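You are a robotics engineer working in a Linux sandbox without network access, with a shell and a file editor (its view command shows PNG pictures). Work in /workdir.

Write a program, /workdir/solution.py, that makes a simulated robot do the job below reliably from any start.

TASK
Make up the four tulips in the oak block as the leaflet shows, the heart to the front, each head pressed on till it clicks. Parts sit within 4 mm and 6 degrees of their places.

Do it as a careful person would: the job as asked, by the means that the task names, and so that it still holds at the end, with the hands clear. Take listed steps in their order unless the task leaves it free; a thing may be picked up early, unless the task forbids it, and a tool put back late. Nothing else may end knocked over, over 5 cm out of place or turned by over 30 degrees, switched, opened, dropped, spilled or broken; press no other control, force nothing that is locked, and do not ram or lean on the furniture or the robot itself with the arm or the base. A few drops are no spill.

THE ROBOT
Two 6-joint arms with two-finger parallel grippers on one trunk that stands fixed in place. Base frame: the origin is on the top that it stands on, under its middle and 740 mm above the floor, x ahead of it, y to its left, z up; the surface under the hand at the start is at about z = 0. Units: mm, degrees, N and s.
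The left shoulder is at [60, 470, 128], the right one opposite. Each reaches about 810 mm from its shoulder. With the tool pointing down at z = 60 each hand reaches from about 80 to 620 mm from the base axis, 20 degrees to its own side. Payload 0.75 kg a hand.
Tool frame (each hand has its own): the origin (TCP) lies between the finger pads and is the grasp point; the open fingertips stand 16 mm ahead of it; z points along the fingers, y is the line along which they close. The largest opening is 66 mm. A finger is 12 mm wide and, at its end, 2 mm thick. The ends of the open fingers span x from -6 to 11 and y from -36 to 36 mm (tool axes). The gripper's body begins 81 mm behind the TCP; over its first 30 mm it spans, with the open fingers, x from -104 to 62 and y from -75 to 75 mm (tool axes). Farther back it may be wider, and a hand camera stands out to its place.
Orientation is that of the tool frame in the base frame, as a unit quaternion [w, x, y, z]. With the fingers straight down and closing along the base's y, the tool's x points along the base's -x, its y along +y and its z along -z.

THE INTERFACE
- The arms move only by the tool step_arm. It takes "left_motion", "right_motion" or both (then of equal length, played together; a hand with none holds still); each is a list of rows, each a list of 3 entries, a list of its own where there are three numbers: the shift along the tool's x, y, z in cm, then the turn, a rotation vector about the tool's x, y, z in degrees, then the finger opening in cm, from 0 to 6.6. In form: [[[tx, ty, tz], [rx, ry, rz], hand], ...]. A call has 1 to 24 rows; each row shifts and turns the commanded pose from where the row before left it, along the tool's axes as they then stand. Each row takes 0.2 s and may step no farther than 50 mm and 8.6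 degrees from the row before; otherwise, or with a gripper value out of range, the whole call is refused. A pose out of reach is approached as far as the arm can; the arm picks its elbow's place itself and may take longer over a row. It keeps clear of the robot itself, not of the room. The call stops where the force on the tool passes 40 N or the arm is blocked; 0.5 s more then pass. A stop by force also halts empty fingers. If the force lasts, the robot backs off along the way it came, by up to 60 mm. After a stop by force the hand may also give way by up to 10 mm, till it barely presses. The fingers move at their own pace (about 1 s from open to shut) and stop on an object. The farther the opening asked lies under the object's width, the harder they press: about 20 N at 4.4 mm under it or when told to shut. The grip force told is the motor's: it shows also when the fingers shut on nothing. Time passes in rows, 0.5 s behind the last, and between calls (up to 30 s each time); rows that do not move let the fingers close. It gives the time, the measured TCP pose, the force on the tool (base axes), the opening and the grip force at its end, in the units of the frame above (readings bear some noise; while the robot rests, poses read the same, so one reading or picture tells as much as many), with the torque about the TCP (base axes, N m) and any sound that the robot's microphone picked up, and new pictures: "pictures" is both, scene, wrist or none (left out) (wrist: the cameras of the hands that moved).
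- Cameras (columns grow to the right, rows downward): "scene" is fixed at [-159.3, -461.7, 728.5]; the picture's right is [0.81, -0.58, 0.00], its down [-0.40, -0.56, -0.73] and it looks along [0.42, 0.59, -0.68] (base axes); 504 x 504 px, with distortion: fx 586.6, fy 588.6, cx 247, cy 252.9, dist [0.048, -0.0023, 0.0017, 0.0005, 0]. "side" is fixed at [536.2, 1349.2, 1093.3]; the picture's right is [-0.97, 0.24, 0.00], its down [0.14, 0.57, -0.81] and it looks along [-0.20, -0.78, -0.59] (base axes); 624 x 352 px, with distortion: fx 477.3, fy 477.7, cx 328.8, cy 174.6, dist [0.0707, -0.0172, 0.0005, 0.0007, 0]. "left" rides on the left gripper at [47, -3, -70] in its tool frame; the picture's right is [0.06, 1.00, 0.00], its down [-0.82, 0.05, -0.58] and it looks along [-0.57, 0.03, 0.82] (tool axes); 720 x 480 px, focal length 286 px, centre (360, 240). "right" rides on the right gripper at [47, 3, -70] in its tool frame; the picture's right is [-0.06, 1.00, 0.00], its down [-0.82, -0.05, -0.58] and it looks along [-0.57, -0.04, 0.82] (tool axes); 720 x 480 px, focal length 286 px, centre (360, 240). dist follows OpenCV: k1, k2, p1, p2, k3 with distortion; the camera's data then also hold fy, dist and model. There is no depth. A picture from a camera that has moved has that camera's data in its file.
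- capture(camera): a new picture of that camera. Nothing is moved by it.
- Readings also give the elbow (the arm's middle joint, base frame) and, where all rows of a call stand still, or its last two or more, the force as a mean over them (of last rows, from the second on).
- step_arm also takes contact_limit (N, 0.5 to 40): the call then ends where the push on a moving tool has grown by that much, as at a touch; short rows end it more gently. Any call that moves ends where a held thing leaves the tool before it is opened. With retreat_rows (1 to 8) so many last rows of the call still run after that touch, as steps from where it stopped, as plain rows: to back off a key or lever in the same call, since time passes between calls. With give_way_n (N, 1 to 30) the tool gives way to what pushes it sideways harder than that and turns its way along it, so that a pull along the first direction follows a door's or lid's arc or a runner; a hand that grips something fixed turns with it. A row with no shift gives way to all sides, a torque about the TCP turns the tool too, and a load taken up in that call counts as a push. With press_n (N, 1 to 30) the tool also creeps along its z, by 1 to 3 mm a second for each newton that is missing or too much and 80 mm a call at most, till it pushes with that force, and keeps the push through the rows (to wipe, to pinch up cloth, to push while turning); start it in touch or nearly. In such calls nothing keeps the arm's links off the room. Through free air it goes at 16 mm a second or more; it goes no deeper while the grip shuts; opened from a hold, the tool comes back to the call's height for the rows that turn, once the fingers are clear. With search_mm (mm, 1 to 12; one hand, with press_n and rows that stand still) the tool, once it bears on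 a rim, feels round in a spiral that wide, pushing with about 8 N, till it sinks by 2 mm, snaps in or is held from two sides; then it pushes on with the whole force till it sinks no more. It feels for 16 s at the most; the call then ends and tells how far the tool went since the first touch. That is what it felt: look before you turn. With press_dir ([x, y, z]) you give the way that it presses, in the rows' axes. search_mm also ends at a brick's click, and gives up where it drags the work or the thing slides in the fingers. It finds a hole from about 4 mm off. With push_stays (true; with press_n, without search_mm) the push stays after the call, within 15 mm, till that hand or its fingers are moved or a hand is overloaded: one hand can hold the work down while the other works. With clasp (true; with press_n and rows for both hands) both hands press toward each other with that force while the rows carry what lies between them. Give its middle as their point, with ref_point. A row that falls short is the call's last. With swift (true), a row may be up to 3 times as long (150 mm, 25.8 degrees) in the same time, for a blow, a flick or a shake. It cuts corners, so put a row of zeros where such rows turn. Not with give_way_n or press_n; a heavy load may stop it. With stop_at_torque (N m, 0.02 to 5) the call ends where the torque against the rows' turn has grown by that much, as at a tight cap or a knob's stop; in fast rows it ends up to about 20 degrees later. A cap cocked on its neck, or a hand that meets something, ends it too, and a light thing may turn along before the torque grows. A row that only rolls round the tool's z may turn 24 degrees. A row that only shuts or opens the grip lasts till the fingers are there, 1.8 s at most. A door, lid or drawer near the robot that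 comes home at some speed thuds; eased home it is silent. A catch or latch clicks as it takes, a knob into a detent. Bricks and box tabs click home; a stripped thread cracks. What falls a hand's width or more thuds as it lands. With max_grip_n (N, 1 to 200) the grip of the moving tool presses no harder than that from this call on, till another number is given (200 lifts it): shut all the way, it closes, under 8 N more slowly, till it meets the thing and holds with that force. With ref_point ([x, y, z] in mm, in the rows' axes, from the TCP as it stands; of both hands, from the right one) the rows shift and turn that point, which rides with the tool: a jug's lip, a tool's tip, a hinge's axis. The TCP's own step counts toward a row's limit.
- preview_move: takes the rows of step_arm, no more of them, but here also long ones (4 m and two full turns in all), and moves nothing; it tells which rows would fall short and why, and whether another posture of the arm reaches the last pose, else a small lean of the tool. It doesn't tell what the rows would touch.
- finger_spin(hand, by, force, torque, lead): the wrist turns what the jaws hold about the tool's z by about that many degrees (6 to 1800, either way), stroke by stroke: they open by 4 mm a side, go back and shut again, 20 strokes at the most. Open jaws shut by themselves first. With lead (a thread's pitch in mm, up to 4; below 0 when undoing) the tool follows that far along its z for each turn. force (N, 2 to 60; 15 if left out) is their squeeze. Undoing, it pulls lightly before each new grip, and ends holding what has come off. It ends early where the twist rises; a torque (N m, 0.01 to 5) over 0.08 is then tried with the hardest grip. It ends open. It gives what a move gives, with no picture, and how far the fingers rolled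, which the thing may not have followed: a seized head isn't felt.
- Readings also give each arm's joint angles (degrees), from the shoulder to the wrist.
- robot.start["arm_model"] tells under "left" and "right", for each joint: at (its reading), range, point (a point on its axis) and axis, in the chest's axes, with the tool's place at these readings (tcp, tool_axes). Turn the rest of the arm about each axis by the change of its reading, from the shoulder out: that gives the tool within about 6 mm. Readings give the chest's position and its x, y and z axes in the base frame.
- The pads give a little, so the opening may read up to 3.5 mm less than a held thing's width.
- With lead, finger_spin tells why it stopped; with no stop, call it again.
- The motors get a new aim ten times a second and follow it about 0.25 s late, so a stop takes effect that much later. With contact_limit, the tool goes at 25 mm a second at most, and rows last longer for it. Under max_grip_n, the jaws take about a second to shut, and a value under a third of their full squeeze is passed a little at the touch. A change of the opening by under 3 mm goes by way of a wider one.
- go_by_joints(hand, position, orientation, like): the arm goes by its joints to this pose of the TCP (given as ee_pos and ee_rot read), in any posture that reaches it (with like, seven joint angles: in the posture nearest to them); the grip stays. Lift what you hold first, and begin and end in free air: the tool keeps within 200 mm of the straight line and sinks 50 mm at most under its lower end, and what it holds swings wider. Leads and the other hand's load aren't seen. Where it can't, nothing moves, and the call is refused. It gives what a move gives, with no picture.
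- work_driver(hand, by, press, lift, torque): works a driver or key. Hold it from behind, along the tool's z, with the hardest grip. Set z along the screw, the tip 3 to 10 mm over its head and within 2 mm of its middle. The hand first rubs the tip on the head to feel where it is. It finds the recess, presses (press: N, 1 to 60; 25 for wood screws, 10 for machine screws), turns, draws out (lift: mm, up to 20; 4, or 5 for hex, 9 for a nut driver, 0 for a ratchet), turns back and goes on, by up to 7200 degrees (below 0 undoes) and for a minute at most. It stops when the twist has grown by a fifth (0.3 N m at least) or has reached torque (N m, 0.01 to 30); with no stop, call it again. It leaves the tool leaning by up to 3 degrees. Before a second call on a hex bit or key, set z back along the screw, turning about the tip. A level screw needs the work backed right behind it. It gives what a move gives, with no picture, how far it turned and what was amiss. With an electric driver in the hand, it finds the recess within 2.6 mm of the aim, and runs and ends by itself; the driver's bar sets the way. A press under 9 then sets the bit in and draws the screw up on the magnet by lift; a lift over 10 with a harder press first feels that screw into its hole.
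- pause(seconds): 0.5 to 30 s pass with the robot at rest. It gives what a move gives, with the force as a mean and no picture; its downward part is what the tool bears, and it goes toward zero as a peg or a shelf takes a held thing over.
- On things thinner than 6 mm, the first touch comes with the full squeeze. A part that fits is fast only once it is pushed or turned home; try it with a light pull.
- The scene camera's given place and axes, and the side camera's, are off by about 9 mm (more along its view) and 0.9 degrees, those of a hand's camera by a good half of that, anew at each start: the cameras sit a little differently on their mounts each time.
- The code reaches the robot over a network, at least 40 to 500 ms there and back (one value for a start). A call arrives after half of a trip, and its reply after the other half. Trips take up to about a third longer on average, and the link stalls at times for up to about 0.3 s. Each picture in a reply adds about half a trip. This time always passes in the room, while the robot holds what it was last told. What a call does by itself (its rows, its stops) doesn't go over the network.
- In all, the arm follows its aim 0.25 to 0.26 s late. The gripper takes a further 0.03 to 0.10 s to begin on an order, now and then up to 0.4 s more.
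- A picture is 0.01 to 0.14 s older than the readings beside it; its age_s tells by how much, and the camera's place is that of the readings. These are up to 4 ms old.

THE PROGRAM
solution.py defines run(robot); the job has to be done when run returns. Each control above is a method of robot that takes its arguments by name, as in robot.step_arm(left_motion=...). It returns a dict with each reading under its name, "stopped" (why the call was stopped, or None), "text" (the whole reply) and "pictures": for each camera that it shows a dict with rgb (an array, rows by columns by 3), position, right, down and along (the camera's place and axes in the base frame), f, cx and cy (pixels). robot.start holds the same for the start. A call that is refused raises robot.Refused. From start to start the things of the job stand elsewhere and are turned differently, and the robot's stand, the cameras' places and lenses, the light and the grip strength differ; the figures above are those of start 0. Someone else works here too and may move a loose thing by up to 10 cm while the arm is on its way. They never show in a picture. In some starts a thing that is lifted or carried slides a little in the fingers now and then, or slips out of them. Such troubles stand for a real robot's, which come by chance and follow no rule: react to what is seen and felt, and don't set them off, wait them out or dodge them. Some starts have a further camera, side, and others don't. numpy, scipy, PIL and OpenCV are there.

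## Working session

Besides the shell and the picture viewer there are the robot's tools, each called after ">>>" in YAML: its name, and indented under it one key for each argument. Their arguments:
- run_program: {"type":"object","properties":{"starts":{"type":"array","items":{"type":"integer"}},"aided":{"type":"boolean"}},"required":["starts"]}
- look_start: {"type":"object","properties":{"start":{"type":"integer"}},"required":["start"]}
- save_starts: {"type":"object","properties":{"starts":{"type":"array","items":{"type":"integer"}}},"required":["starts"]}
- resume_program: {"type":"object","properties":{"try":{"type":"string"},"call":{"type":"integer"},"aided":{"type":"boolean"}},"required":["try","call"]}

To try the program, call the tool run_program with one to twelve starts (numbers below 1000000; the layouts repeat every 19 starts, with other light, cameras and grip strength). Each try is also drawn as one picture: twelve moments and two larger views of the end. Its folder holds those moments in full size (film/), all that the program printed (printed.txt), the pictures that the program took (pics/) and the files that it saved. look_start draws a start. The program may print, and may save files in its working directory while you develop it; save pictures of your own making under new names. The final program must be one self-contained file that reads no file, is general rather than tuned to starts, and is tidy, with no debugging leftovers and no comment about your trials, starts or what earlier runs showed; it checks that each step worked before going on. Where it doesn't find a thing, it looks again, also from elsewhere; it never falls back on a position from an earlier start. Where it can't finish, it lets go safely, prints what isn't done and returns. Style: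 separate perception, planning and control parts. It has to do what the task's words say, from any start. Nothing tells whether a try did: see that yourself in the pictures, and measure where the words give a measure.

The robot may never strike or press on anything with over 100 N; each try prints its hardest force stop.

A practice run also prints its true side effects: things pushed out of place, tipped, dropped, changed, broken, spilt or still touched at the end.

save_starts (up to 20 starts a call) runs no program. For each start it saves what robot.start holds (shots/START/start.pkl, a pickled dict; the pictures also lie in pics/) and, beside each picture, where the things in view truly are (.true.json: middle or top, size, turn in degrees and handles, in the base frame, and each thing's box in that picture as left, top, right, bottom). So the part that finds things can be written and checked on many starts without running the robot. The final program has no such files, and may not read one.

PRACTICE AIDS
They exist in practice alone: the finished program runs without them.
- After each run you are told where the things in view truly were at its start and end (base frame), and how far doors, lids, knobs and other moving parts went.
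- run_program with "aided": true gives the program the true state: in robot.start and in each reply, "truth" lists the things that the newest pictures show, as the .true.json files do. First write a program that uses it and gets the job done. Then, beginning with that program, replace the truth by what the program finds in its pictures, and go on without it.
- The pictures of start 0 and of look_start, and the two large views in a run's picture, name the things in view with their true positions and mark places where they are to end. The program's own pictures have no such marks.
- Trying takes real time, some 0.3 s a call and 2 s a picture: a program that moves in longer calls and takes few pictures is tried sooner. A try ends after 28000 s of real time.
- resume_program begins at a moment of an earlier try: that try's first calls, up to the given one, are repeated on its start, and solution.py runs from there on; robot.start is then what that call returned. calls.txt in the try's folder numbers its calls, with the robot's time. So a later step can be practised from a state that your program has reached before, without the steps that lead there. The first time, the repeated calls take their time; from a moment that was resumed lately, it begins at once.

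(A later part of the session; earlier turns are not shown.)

```bash
cd /workdir; cat w/s0_geometry.py w/s1_camera.py
```

```text
"""Make up four tulips in the oak block with a two-armed robot.

The file has five parts: geometry, perception, planning, control and the job itself.
Lengths are in mm, angles in degrees; a pose is a 4 x 4 matrix in the robot's base frame.
"""
import copy
import functools
import heapq
import itertools
import math
from collections import namedtuple

import cv2
import numpy as np
from scipy.ndimage import map_coordinates
from scipy.spatial import ConvexHull
from scipy.spatial.transform import Rotation

cv2.setNumThreads(1)

# =============================================================================================
# Geometry: the parts, the leaflet's design and the robot
# =============================================================================================

# The block's frame: x to the right and y to the back as seen from the heart, z up from the table.
BLOCK_HALF = np.array([110.0, 40.0])
BLOCK_TOP, HOLE_DEPTH = 44.0, 32.0
HOLES = np.array([[x, 0.0, BLOCK_TOP] for x in (-81, -27, 27, 81)])
HEART = np.array([0.0, -25.0, BLOCK_TOP])
HEART_TO_FRONT = -90.0

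# The leaflet's design, hole by hole from the left.
STEM_LENGTHS = (161.0, 211.0, 186.0, 136.0)
LEAF_DIRECTIONS = (125.0, 240.0, 300.0, 55.0)
HEAD_COLOURS = ("pink", "white", "yellow", "red")
# The holes in the order in which they get their stems, leaves and heads.
STEM_ORDER, LEAF_ORDER, HEAD_ORDER = (0, 1, 2, 3), (0, 1, 3, 2), (0, 1, 3, 2)

X, Y, Z = np.eye(3)


class Trouble(Exception):
    """A step did not work out."""


class NoPath(Trouble):
    """An arm has no free path to where it should go, and has not moved."""


def unit(vector):
    vector = np.asarray(vector, float)
    return vector / (np.linalg.norm(vector, axis=-1, keepdims=True) + 1e-12)


def length(vector):
    return np.linalg.norm(vector, axis=-1)


def wrap(angle):
    return (angle + 180.0) % 360.0 - 180.0


def heading(angle):
    return np.array([math.cos(math.radians(angle)), math.sin(math.radians(angle)), 0.0])


def bearing(vector):
    return math.degrees(math.atan2(vector[1], vector[0]))


def angle_between(a, b):
    return math.degrees(math.acos(np.clip(unit(a) @ unit(b), -1.0, 1.0)))


def turn(vector):
    """The rotation matrix of a rotation vector."""
    return cv2.Rodrigues(np.radians(np.asarray(vector, float)))[0]


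def turn_vector(matrix):
    return np.degrees(cv2.Rodrigues(np.ascontiguousarray(matrix[:3, :3]))[0].ravel())


def turn_onto(a, b):
    """The smallest rotation that takes direction a to direction b."""
    return turn(unit(np.cross(a, b)) * angle_between(a, b))


def frame(axes=None, origin=(0.0, 0.0, 0.0)):
    pose = np.eye(4)
    if axes is not None:
        pose[:3, :3] = axes
    pose[:3, 3] = origin
    return pose


def flat_frame(x, y, yaw, z=0.0):
    return frame(turn(Z * yaw), (x, y, z))


def screw(six):
    return frame(turn(six[:3]), six[3:6])


def inverse(pose):
    return frame(pose[:3, :3].T, -pose[:3, 3] @ pose[:3, :3])


def place(pose, points):
    return np.asarray(points, float) @ pose[:3, :3].T + pose[:3, 3]


def shifted(pose, shift):
    return frame(pose[:3, :3], pose[:3, 3] + shift)


def between(a, b, share):
    """The pose that lies the given share of the way from a to b."""
    axes = a[:3, :3] @ turn(turn_vector(a[:3, :3].T @ b[:3, :3]) * share)
    return frame(axes, a[:3, 3] + (b[:3, 3] - a[:3, 3]) * share)


def along(a, b, spacing):
    return np.linspace(a, b, int(length(np.subtract(b, a)) / spacing) + 2)


def hand_axes(azimuth, pitch, roll=0.0):
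    """Tool axes with the fingers raised by pitch from straight down, toward the azimuth."""
    return turn(Z * azimuth) @ turn(Y * (180.0 - pitch)) @ turn(Z * roll)


def solve(misfit, start, spread, robust=True, rounds=4):
    """Least squares with a prior of the given spread around zero; returns values and misfit."""
    values, spread = np.array(start, float), np.asarray(spread, float)
    for _ in range(rounds):
        errors = misfit(values)
        slopes = np.array([(misfit(values + step) - errors) / 1e-3 for step in np.diag(spread * 1e-3)]).T
        step = np.zeros(len(values))
        for _ in range(4 if robust else 1):
            weights = 1.0 / (1.0 + (errors + slopes @ step) ** 2 / 4.0) if robust else np.ones(len(errors))
            weighted = slopes.T * weights
            step = -np.linalg.solve(weighted @ slopes + np.eye(len(values)), weighted @ errors + values / spread)
        values += step * spread
    return values, misfit(values)


def box_corners(xs, ys, zs):
    return np.array(list(itertools.product(xs, ys, zs)), float)


def lathe(*profile):
    """A round solid about the z axis, from pairs of height and radius."""
    return np.array([heading(angle) * radius + Z * height for height, radius in profile for angle in range(0, 360, 15)])


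def balls(points, radius):
    points = np.atleast_2d(points)
    return np.c_[points, np.broadcast_to(radius, len(points))]


def place_balls(pose, some):
    return np.c_[place(pose, some[:, :3]), some[:, 3]]


def rectangle(half_x, half_y, height=0.0):
    return np.array([(x * half_x, y * half_y, height) for x, y in ((1, 1), (-1, 1), (-1, -1), (1, -1))], float)


def rim_of(corners, spacing):
    """Points along the sides of a polygon, and the direction of the side at each."""
    sides = [(along(a, b, spacing)[1:-1], unit(b - a)) for a, b in zip(corners, np.roll(corners, -1, 0))]
    return (np.vstack([points for points, _ in sides]),
            np.vstack([np.tile(direction, (len(points), 1)) for points, direction in sides]))


NO_BALLS = np.zeros((0, 4))

# The peg board and the stems' rest, with x along the rows of pegs and along the stems.
BOARD_HALF, BOARD_TOP, PEG_TOP = (125.0, 62.0), 10.0, 26.0
PEGS = box_corners((-99, -33, 33, 99), (-33, 33), [BOARD_TOP])
REST_HALF, REST_PLATE, REST_RAILS, REST_STEMS, REST_TOP = (45.0, 75.0), 6.0, 40.0, 21.0, 23.0
# The leaflet leans back from its foot, toward +x.
LEAFLET_HALF, LEAFLET_HEIGHT, LEAFLET_DEPTH, LEAFLET_LEAN = 210.0, 297.0, 193.0, 27.0

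# A leaf stands on the origin and leans toward +x. Its blade: height, then x and y of rim, rib and rim.
COLLAR_RADIUS, COLLAR_HEIGHT = 6.8, 18.0
BLADE = np.array([[10, 6.0, -3.4, 7.4, -0.2, 6.3, 3.8], [19, 6.6, -5.0, 9.0, -0.2, 6.3, 5.1],
                  [28, 7.2, -7.7, 10.7, -0.2, 6.9, 7.6], [39, 8.2, -10.1, 13.2, -0.2, 8.8, 9.2],
                  [50, 11.9, -11.6, 16.6, -0.3, 11.0, 10.0], [60, 17.7, -11.8, 20.6, -0.4, 12.9, 9.5],
                  [69, 22.3, -10.5, 24.4, -0.5, 16.9, 8.2], [76, 26.0, -7.0, 27.4, -0.5, 23.1, 5.3],
                  [82, 29.8, -0.6, 29.9, -0.5, 29.8, -0.4]])
BLADE_SECTIONS = np.array([[(*row[k:k + 2], row[0]) for k in (1, 3, 5)] for row in BLADE])
LEAF_SOLIDS = [lathe((0, 6.6), (1, COLLAR_RADIUS), (15.6, COLLAR_RADIUS), (COLLAR_HEIGHT, 5.7))] + [
    np.vstack(pair) for pair in zip(BLADE_SECTIONS, BLADE_SECTIONS[1:])]

STEM_RADIUS, PIN_RADIUS, PIN_LENGTH = 3.0, 2.15, 6.0
HEAD_RADIUS, SOCKET_RADIUS, SOCKET_HEIGHT, HEAD_MIDDLE = 17.0, 5.5, 7.0, 29.0
# Heights and radii of a head's petals, and the tilt at which a head lies on them.
BULB = np.array([(6, 6), (8, 11), (14, 15), (23, HEAD_RADIUS), (34, HEAD_RADIUS), (46, 14.5), (56, 10)], float)
HEAD_LYING = 98.0


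class Part:
    """A loose part. Its frame has the origin in the middle of its foot and z along its axis.

    solids make up its outline, probes are balls that touch that outline from within, and bulk is
    balls that hold all of it. width is what the fingers span. Its pose is None while it is in a
    hand or nobody knows where it is.
    """

    def __init__(self, name, colour, width, solids, probes, bulk):
        self.name, self.colour, self.width = name, colour, width
        self.solids, self.probes, self.bulk = solids, probes, bulk
        self.pose = None
        self.last_seen = np.array([300.0, 0.0, 0.0])
        self.fitted = False


class Stem(Part):
    def __init__(self, size):
        self.size, self.shoulder = size, size - PIN_LENGTH
        solid = lathe((0, 2.4), (0.8, STEM_RADIUS), (self.shoulder, STEM_RADIUS))
        super().__init__(f"{size:.0f} mm stem", "green", 2 * STEM_RADIUS, [solid],
                         balls(along(Z * 3, Z * (self.shoulder - 3), 9), STEM_RADIUS),
                         balls(along(Z * 2, Z * (size - 2), 5), 3.5))


class Leaf(Part):
    def __init__(self, number):
        collar = balls([Z * 6.5, Z * 11.5], COLLAR_RADIUS)
        rims = BLADE_SECTIONS[2:, ::2].reshape(-1, 3)
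        blade = np.vstack([BLADE_SECTIONS[1:], (BLADE_SECTIONS[1:-1] + BLADE_SECTIONS[2:]) / 2]).reshape(-1, 3)
        super().__init__(f"leaf {number}", "green", 2 * COLLAR_RADIUS, LEAF_SOLIDS,
                         np.vstack([collar] * 3 + [balls(rims, 0.0)]),
                         np.vstack([collar + (0, 0, 0, 0.7), balls(blade, 1.5)]))


class Head(Part):
    def __init__(self, colour):
        socket = lathe((0, SOCKET_RADIUS), (SOCKET_HEIGHT, SOCKET_RADIUS))
        probes = np.array([(0, 0, HEAD_MIDDLE, HEAD_RADIUS), (0, 0, 4, 4), (0, 0, 22, 16), (0, 0, 43, 13.5)], float)
        super().__init__(f"{colour} head", colour, 2 * HEAD_RADIUS, [socket, lathe(*BULB)], probes, probes + (0, 0, 0, 1.5))


# The hand as convex solids in the tool frame. A finger is given for the +y side, shut.
FINGER_SOLIDS = (
    np.vstack([box_corners((-2.5, 8), (0, 2), [16]), box_corners((-19, 20), (3, 21), [-36])]),
    np.vstack([box_corners((-19, 24), (3, 42), [-36]), box_corners((-30, 30), (6, 42), [-81])]),
)
BODY_SOLIDS = (
    box_corners((-35, 35), (-75, 75), (-81, -111)),
    np.vstack([box_corners([-104], (-24, 24), (-92, -112)), box_corners([-62], (-24, 24), [-81]),
               box_corners([-35], (-24, 24), (-81, -140)), box_corners([-85], (-24, 24), [-135])]),
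    box_corners((35, 63), (-18, 18), (-62, -111)),
    box_corners((-36, 36), (-42, 42), (-111, -205)),
)
FINGER_EDGES = np.array([[[8.3, 1.6, 15.8], [14.0, 14.3, -12.7]],
                         [[4.7, 0.0, 15.9], [-0.9, -0.1, 15.8]],
                         [[-1.6, -0.1, 15.7], [-16.6, 4.1, -25.2]]])
WIDE_OPEN = 66.0
PAD_MIDDLE = 2.7


def hand_solids(opening):
    fingers = [(solid + Y * opening / 2) * (1, side, 1) for side in (1, -1) for solid in FINGER_SOLIDS]
    return fingers + list(BODY_SOLIDS)


class ArmModel:
    """One arm's kinematics, with what calibration has learnt about its joints and its camera.

    "Read" joint angles are those of the motors; "true" ones say where the links really are.
    """

    UPPER, KINK, FORE, HAND = math.hypot(300.0, 59.55), math.atan2(59.55, 300.0), 300.0, 199.7
    # Wrist and elbow stay bent: the controller loses track of an arm in which either is straight.
    LOW = np.array([-168.0, -98.0, 35.0, -164.0, 21.0, -164.0])
    HIGH = np.array([168.0, 64.0, 168.0, 164.0, 118.0, 164.0])
    # Plans keep within those limits; corrections may use this much more.
    SPARE = np.array([2.0, 5.0, 10.0, 8.0, 10.0, 8.0])
    # Joint offsets, sag under gravity, the base's shift, the camera's turn and shift.
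    ERROR_SPREAD = np.r_[[1.0] * 3, [2.2] * 3, 0.2, 0.2, 0.5, 0.5, [1.0] * 3, [0.4] * 3, [4.0] * 3]

    def __init__(self, side, start):
        self.side = side
        self.mirror = -1.0 if side == "left" else 1.0
        told = start["arm_model"][side]
        self.shoulder = np.array(told["point"][1]) + np.round(start["chest position"])
        self.start_joints = np.delete(told["at"], 2)
        picture = start["pictures"][side]
        u, _, v = np.linalg.svd(np.column_stack([picture[axis] for axis in ("right", "down", "along")]))
        self.told_mount = inverse(self.chain(self.start_joints)[0]) @ frame(u @ v, picture["position"])
        self.errors = np.zeros(len(self.ERROR_SPREAD))

    def chain(self, joints):
        """The tool's pose and, for each joint, a point on its axis and that axis."""
        spin = self.mirror * Z
        waist = turn(spin * joints[0])
        elbow = self.shoulder + waist @ turn(Y * joints[1]) @ (59.55, 0.0, 300.0)
        forearm = waist @ turn(Y * (joints[1] + joints[2]))
        wrist = elbow + forearm[:, 2] * self.FORE
        rolled = forearm @ turn(spin * joints[3])
        tool = rolled @ turn(Y * joints[4]) @ turn(spin * joints[5])
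        points = np.array([self.shoulder, self.shoulder, elbow, wrist, wrist, wrist])
        axes = np.array([spin, waist[:, 1], waist[:, 1], forearm @ spin, rolled[:, 1], tool @ spin])
        return frame(tool, wrist + tool[:, 2] * self.HAND), points, axes

    def rates(self, joints, point=(0.0, 0.0, 0.0)):
        """How far a point of the tool frame moves for one degree of each joint (3 x 6)."""
        tool, points, axes = self.chain(joints)
        return np.radians(np.cross(axes, place(tool, point) - points)).T

    def loads(self, joints):
        """The torques of gravity on the joints, in N m."""
        tool, points, axes = self.chain(joints)
        hand = np.cross(axes[1:5], place(tool, (-15.0, 0.0, -130.0)) - points[1:5])[:, 2] * 0.008
        forearm = np.cross(axes[1:3], (points[2] + points[3]) / 2 - points[1:3])[:, 2] * 0.009
        return np.r_[0.0, hand[:2] + forearm, hand[2:], 0.0]

    def joint_errors(self, joints):
        return self.errors[:6] - self.loads(joints) * np.r_[0.0, self.errors[6:10], 0.0]

    @property
    def mount(self):
        """The camera's true pose in the tool frame."""
        return self.told_mount @ screw(self.errors[13:19])

    def true_joints(self, read):
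        return read + self.joint_errors(read)

    def read_joints(self, true):
        return true - self.joint_errors(true - self.errors[:6])

    def tool(self, true):
        return shifted(self.chain(true)[0], self.errors[10:13])

    def reach(self, tool, spare=0.0):
        """The true joint angles that put the tool at this pose, or None."""
        wrist = tool[:3, 3] - tool[:3, 2] * self.HAND - self.shoulder - self.errors[10:13]
        cosine = (wrist @ wrist - self.UPPER ** 2 - self.FORE ** 2) / (2 * self.UPPER * self.FORE)
        if abs(cosine) > 1.0:
            return None
        bend = math.acos(cosine)
        waist = math.atan2(wrist[1], wrist[0])
        upper = (math.atan2(math.hypot(wrist[0], wrist[1]), wrist[2])
                 - math.atan2(self.FORE * math.sin(bend), self.UPPER + self.FORE * cosine))
        rest = (turn(Z * math.degrees(waist)) @ turn(Y * math.degrees(upper + bend))).T @ tool[:3, :3]
        joints = np.degrees([self.mirror * waist, upper - self.KINK, bend + self.KINK,
                             self.mirror * math.atan2(rest[1, 2], rest[0, 2]),
                             math.acos(np.clip(rest[2, 2], -1.0, 1.0)),
                             self.mirror * math.atan2(rest[2, 1], -rest[2, 0])])
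        return joints if (joints > self.LOW - spare).all() and (joints < self.HIGH + spare).all() else None

    def joints_in(self, reply):
        """The read joint angles of a reply, sharpened by its finer reading of the tool's place."""
        joints = np.delete(reply[self.side + "_joint angles"], 2)
        rates = self.rates(joints)
        gap = reply[self.side + "_ee_pos"] - self.chain(joints)[0][:3, 3]
        return joints + rates.T @ np.linalg.solve(rates @ rates.T + np.eye(3) * 20.0, gap)


# =============================================================================================
# Perception: pictures, outlines and calibration
# =============================================================================================

# Points of a thing, the pixels where they were seen, and the direction in which each is telling.
Marks = namedtuple("Marks", "view points pixels normals")
Fit = namedtuple("Fit", "pose marks support")


class View:
    """One picture of a hand's camera, with the joint angles that it was taken at."""

    def __init__(self, model, reply, others=()):
        picture = reply["pictures"][model.side]
        self.model = model
        self.joints = model.joints_in(reply)
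        self.opening = reply[model.side + "_gripper_width"]
        self.focal = picture["f"]
        self.centre = np.array([picture["cx"], picture["cy"]]) - 0.5
        self.rgb = np.asarray(picture["rgb"])
        self.others = others
        self.update()

    def update(self):
        """Takes the camera's pose from the arm's present calibration."""
        self.tool = self.model.tool(self.model.true_joints(self.joints))
        self.camera = self.tool @ self.model.mount
        self._open = None

    def align(self, point, pixel):
        """Turns the camera's pose so that the point shows at this pixel."""
        self.camera = frame(turn_onto(self.rays(pixel), point - self.eye) @ self.camera[:3, :3], self.eye)

    @property
    def eye(self):
        return self.camera[:3, 3]

    @property
    @functools.lru_cache(8)
    def colour(self):
        return cv2.GaussianBlur(self.rgb.astype(np.float32), (0, 0), 0.7)

    def project(self, points):
        local = (np.asarray(points, float) - self.eye) @ self.camera[:3, :3]
        return local[..., :2] / np.maximum(local[..., 2:], 1.0) * self.focal + self.centre

    def rays(self, pixels):
        flat = (np.asarray(pixels, float) - self.centre) / self.focal
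        return unit(np.concatenate([flat, np.ones_like(flat[..., :1])], -1)) @ self.camera[:3, :3].T

    def on_level(self, pixels, height):
        rays = self.rays(pixels)
        return self.eye + rays * (height - self.eye[2]) / np.minimum(rays[..., 2:], -1e-3)

    def scale(self, point):
        """Pixels to the millimetre at a point."""
        return self.focal / max((point - self.eye) @ self.camera[:3, 2], 1.0)

    def sample(self, image, pixels):
        """The image's values at the pixels, interpolated."""
        where = [pixels[..., 1], pixels[..., 0]]
        if image.ndim == 2:
            return map_coordinates(image, where, order=1, mode="nearest")
        return np.stack([map_coordinates(image[..., k], where, order=1, mode="nearest") for k in range(3)], -1)

    def cover(self, solids):
        """The mask of the pixels that these convex solids hide."""
        mask = np.zeros(self.rgb.shape[:2], np.uint8)
        for solid in solids:
            if ((solid - self.eye) @ self.camera[:3, 2]).max() > 5.0:
                pixels = np.clip(self.project(solid), -5000, 5000).astype(np.int32)
                cv2.fillConvexPoly(mask, cv2.convexHull(pixels), 1)
        return mask

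    @property
    def open(self):
        """The mask of the pixels that no finger hides."""
        if self._open is None:
            fingers = [place(self.tool, solid) for solid in hand_solids(self.opening)[:4]]
            hidden = cv2.dilate(self.cover(fingers + list(self.others)), np.ones((5, 5), np.uint8))
            self._open = np.pad(hidden[3:-3, 3:-3] == 0, 3)
        return self._open

    def pick(self, image, pixels):
        """The image's values at the nearest pixels; the rim's values stand for what lies beyond."""
        columns = np.clip(np.rint(pixels[..., 0]), 0, image.shape[1] - 1).astype(int)
        rows = np.clip(np.rint(pixels[..., 1]), 0, image.shape[0] - 1).astype(int)
        return image[rows, columns]

    def shows(self, points):
        return self.pick(self.open, self.project(points))


def greenness(colour):
    """About 0.1 to 0.5 on the green parts, and below zero on wood, petals and paper."""
    red, green, blue = np.moveaxis(colour, -1, 0)
    return (green - np.maximum(0.9 * red, 1.15 * blue)) / (green + 20.0) - np.clip((red - 170.0) / 600.0, 0, 1)


def find_edges(view, pose, points, outward, reach, gate=None):
    """Looks for the outline near points of a thing, along the given directions in the picture.

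    gate(inside, outside) weighs a step by the colours on its two sides.
    """
    pixels = view.project(place(pose, points))
    offsets = np.arange(-reach - 2.5, reach + 2.6, 0.5)
    line = pixels[:, None] + offsets[None, :, None] * outward[:, None]
    across = (outward[:, ::-1] * (1, -1))[:, None]
    colours = sum(view.sample(view.colour, line + across * k) for k in (-1, 0, 1)) / 3
    steps = length(colours[:, 5:-3] - colours[:, 3:-5])
    scores = steps / (colours[:, 4:-4].mean(-1) + 40.0)
    if gate is not None:
        scores = scores * gate(colours[:, :-8], colours[:, 8:])
    peaks = (steps[:, 1:-1] >= steps[:, :-2]) & (steps[:, 1:-1] >= steps[:, 2:])
    scores = scores[:, 1:-1] * peaks
    best = (scores / (1.0 + (offsets[5:-5] / (reach + 1.0)) ** 2)).argmax(1)
    rows = np.arange(len(points))
    before, top, after = (steps[rows, best + k] for k in range(3))
    found = offsets[best + 5] + 0.25 * np.clip((before - after) / (before - 2 * top + after - 1e-6), -2, 2)
    good = scores[rows, best] > 0.025
    return Marks(view, points[good], (pixels + found[:, None] * outward)[good], outward[good])


def line_normals(view, pose, points, directions):
    """Unit normals, in the picture, of lines through points of a thing."""
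    tangents = unit(view.project(place(pose, points + directions)) - view.project(place(pose, points)))
    return tangents[:, ::-1] * (1, -1)


def point_marks(view, points, pixels):
    count = len(points)
    return Marks(view, np.repeat(points, 2, 0), np.repeat(pixels, 2, 0), np.tile(np.eye(2), (count, 1)))


def mark_errors(marks, pose):
    return ((marks.view.project(place(pose, marks.points)) - marks.pixels) * marks.normals).sum(1)


def fit_pose(pose, observe, spread, reaches, pivot=None):
    """Moves a thing's pose until its outline lies on the edges in the pictures.

    observe(pose, reach) returns the marks and how many were looked for. spread tells how far the
    pose may be off, as turns and shifts in the axes of the pivot.
    """
    pivot = pose if pivot is None else pivot
    rest, change = inverse(pivot) @ pose, np.zeros(6)
    for reach in reaches:
        marks, sought = observe(pivot @ screw(change) @ rest, reach)
        if not sum(len(m.points) for m in marks):
            return Fit(pose, [], 0.0)

        def misfit(values):
            moved = pivot @ screw(values) @ rest
            return np.concatenate([mark_errors(m, moved) for m in marks]) / max(0.5, reach / 5)

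        change, _ = solve(misfit, change, spread, rounds=2)
    pose = pivot @ screw(change) @ rest
    kept = [(m, np.abs(mark_errors(m, pose)) < 1.2) for m in marks]
    marks = [Marks(m.view, m.points[k], m.pixels[k], m.normals[k]) for m, k in kept]
    return Fit(pose, marks, sum(len(m.points) for m in marks) / max(sought, 1))


def finger_marks(opening):
    """Points on the fingers' outline, and its direction at each, in the tool frame."""
    points, directions = [], []
    for (a, b), count in zip(FINGER_EDGES, (12, 4, 16)):
        for side in (1, -1):
            points.append((np.linspace(a, b, count) + Y * opening / 2) * (1, side, 1))
            directions.append(np.tile(unit(b - a) * (1, side, 1), (count, 1)))
    return np.vstack(points), np.vstack(directions)


def find_fingers(views):
    """Fits the fingers' outline in the pictures of one camera; that ties it to its own hand."""
    shifts = box_corners(np.arange(-12, 12.1, 0.8), np.arange(-12, 12.1, 0.8), np.arange(-18, 18.1, 1.5))
    scores = np.zeros(len(shifts))
    for view in views:
        points, directions = (part[::3] for part in finger_marks(view.opening))
        normals = line_normals(view, view.tool, points, directions)
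        grey = np.log(cv2.GaussianBlur(view.colour.mean(-1), (0, 0), 1.3) + 20.0)
        slopes = np.dstack([cv2.Sobel(grey, cv2.CV_32F, 1, 0), cv2.Sobel(grey, cv2.CV_32F, 0, 1)])
        pixels = view.project(place(view.tool, points) + (shifts @ view.camera[:3, :3].T)[:, None])
        scores += np.sqrt(np.abs((view.pick(slopes, pixels) * normals).sum(-1))).sum(1)

    def refine(view):
        points, directions = finger_marks(view.opening)

        def observe(pose, reach):
            return [find_edges(view, pose, points, line_normals(view, pose, points, directions), reach)], len(points)

        guess = shifted(view.tool, view.camera[:3, :3] @ shifts[scores.argmax()])
        return fit_pose(guess, observe, [0.4] * 3 + [1.5] * 3, (4, 2), view.camera)

    return sorted(map(refine, views), key=lambda fit: -fit.support)[:(len(views) + 1) // 2]


def blobs(mask, least):
    """The middles and the OpenCV statistics of a mask's blobs."""
    _, _, stats, middles = cv2.connectedComponentsWithStats(mask.astype(np.uint8))
    keep = np.flatnonzero(stats[1:, cv2.CC_STAT_AREA] >= least) + 1
    return middles[keep], stats[keep]


def hole_pixels(view):
    """Small dark spots on wood."""
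    red = view.colour[..., 0]
    around = cv2.morphologyEx(view.colour, cv2.MORPH_CLOSE, np.ones((25, 25), np.uint8))
    wood = (around[..., 0] > around[..., 2] * 1.08) & (around[..., 0] >= around[..., 1] - 3)
    middles, stats = blobs((red < around[..., 0] * 0.7) & wood & view.open, 3)
    return middles[stats[:, 2:4].max(1) < 28]


def heart_pixels(view):
    red, green, blue = np.moveaxis(view.colour + 8.0, -1, 0)
    return blobs(((red - green - 1.5 * (green - blue)) / red > 0.22) & view.open, 12)[0]


def block_spots(view):
    """Finds the heart and three or four holes; returns the block's rough pose and these marks."""
    holes, best = hole_pixels(view), None
    on_top = view.on_level(holes, BLOCK_TOP)[:, :2]
    for heart in heart_pixels(view):
        middle = view.on_level(heart, BLOCK_TOP)[:2]
        near = np.flatnonzero(length(on_top - middle) < 115)
        for (a, b), first in itertools.product(itertools.permutations(near, 2), range(3)):
            if abs(length(on_top[a] - on_top[b]) - 54) > 16:
                continue
            model = np.c_[np.array([HEART, HOLES[first], HOLES[first + 1]])[:, :2], np.ones(3)]
            mapping = np.linalg.solve(model, [middle, on_top[a], on_top[b]])
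            stretch = np.abs(np.log(np.linalg.svd(mapping[:2], compute_uv=False) + 1e-9)).max()
            if stretch > 0.33 or np.linalg.det(mapping[:2]) < 0:
                continue
            gaps = length((np.c_[HOLES[:, :2], np.ones(4)] @ mapping)[:, None] - on_top[near])
            matched = gaps.min(1) < 7
            score = matched.sum() - stretch - gaps.min(1)[matched].sum() / 15
            if matched.sum() >= 3 and (best is None or score > best[0]):
                marks = point_marks(view, np.vstack([HEART, HOLES[matched]]),
                                    np.vstack([heart, holes[near[gaps.argmin(1)[matched]]]]))
                best = score, flat_frame(*mapping[2], bearing(mapping[0])), marks
    return best and best[1:]


def block_edges(view, pose, reach):
    """Marks on the rim of the block's top."""
    points, directions = rim_of(rectangle(*BLOCK_HALF, BLOCK_TOP), 5.0)
    seen = view.shows(place(pose, points))
    points, directions = points[seen], directions[seen]
    return find_edges(view, pose, points, line_normals(view, pose, points, directions), reach), len(points)


def find_block(view):
    """The block's pose as this one picture has it, found without a guess; None if it isn't seen."""
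    found = block_spots(view)
    if found is None:
        return None
    pose, spots = found
    spread = [4.0] * 3 + [12.0] * 3
    pose = fit_pose(pose, lambda _, reach: ([spots], 1), spread, (20, 5), view.camera).pose

    def observe(pose, reach):
        edges, sought = block_edges(view, pose, reach)
        return [spots, edges], sought + len(spots.points)

    fit = fit_pose(pose, observe, spread, (9, 5, 2), view.camera)
    upright = angle_between(fit.pose[:3, 2], Z) < 12 and abs(fit.pose[2, 3]) < 45
    return fit if upright and fit.support > 0.65 and len(fit.marks[0].points) >= 6 else None


def refit_block(views, guess):
    """Fits the rim of a block that stands on the table near this pose."""

    def observe(pose, reach):
        found = [block_edges(view, pose, reach) for view in views]
        return [marks for marks, _ in found], sum(count for _, count in found)

    return fit_pose(levelled(guess), observe, [0.01, 0.01, 2.0, 4.0, 4.0, 0.5], (14, 7, 4))


def levelled(pose):
    return flat_frame(pose[0, 3], pose[1, 3], bearing(pose[:3, 0]))


def calibrate(models, finger_fits, block_fits, block):
    """Fits the arms' errors and the block's pose to all marks; returns that pose and the misfits."""
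    sights = []
    for fit, on_block in [(fit, False) for fit in finger_fits] + [(fit, True) for fit in block_fits]:
        marks = Marks(fit.marks[0].view, *(np.concatenate(part) for part in list(zip(*fit.marks))[1:]))
        # Play in the joints moves the whole picture a little; that shared part weighs less.
        play = np.diag([0.1] * 3 + [0.5] * 3) * (1.0 if on_block else 0.4)
        camera, errors = marks.view.camera, mark_errors(marks, fit.pose)
        shared = np.array([mark_errors(marks, camera @ screw(step) @ inverse(camera) @ fit.pose) - errors
                           for step in play]).T
        directions, sizes, _ = np.linalg.svd(shared, full_matrices=False)
        noise = 0.08 * math.sqrt(len(errors))
        sights.append((marks, on_block, (directions / np.hypot(sizes, noise)).T))
    size = len(ArmModel.ERROR_SPREAD)

    def block_at(values):
        return block @ flat_frame(*values[-3:])

    def misfit(values):
        for k, model in enumerate(models):
            model.errors = values[k * size:(k + 1) * size].copy()
        errors = []
        for marks, on_block, weights in sights:
            marks.view.update()
            errors.append(weights @ mark_errors(marks, block_at(values) if on_block else marks.view.tool))
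        return np.concatenate(errors)

    spread = np.r_[np.tile(ArmModel.ERROR_SPREAD, len(models)), 100.0, 100.0, 30.0]
    values = np.r_[np.concatenate([model.errors for model in models]), 0.0, 0.0, 0.0]
    values, _ = solve(misfit, values, spread, robust=False, rounds=2)
    values, errors = solve(misfit, values, spread, rounds=1)
    return block_at(values), length(errors.reshape(-1, 6))
```

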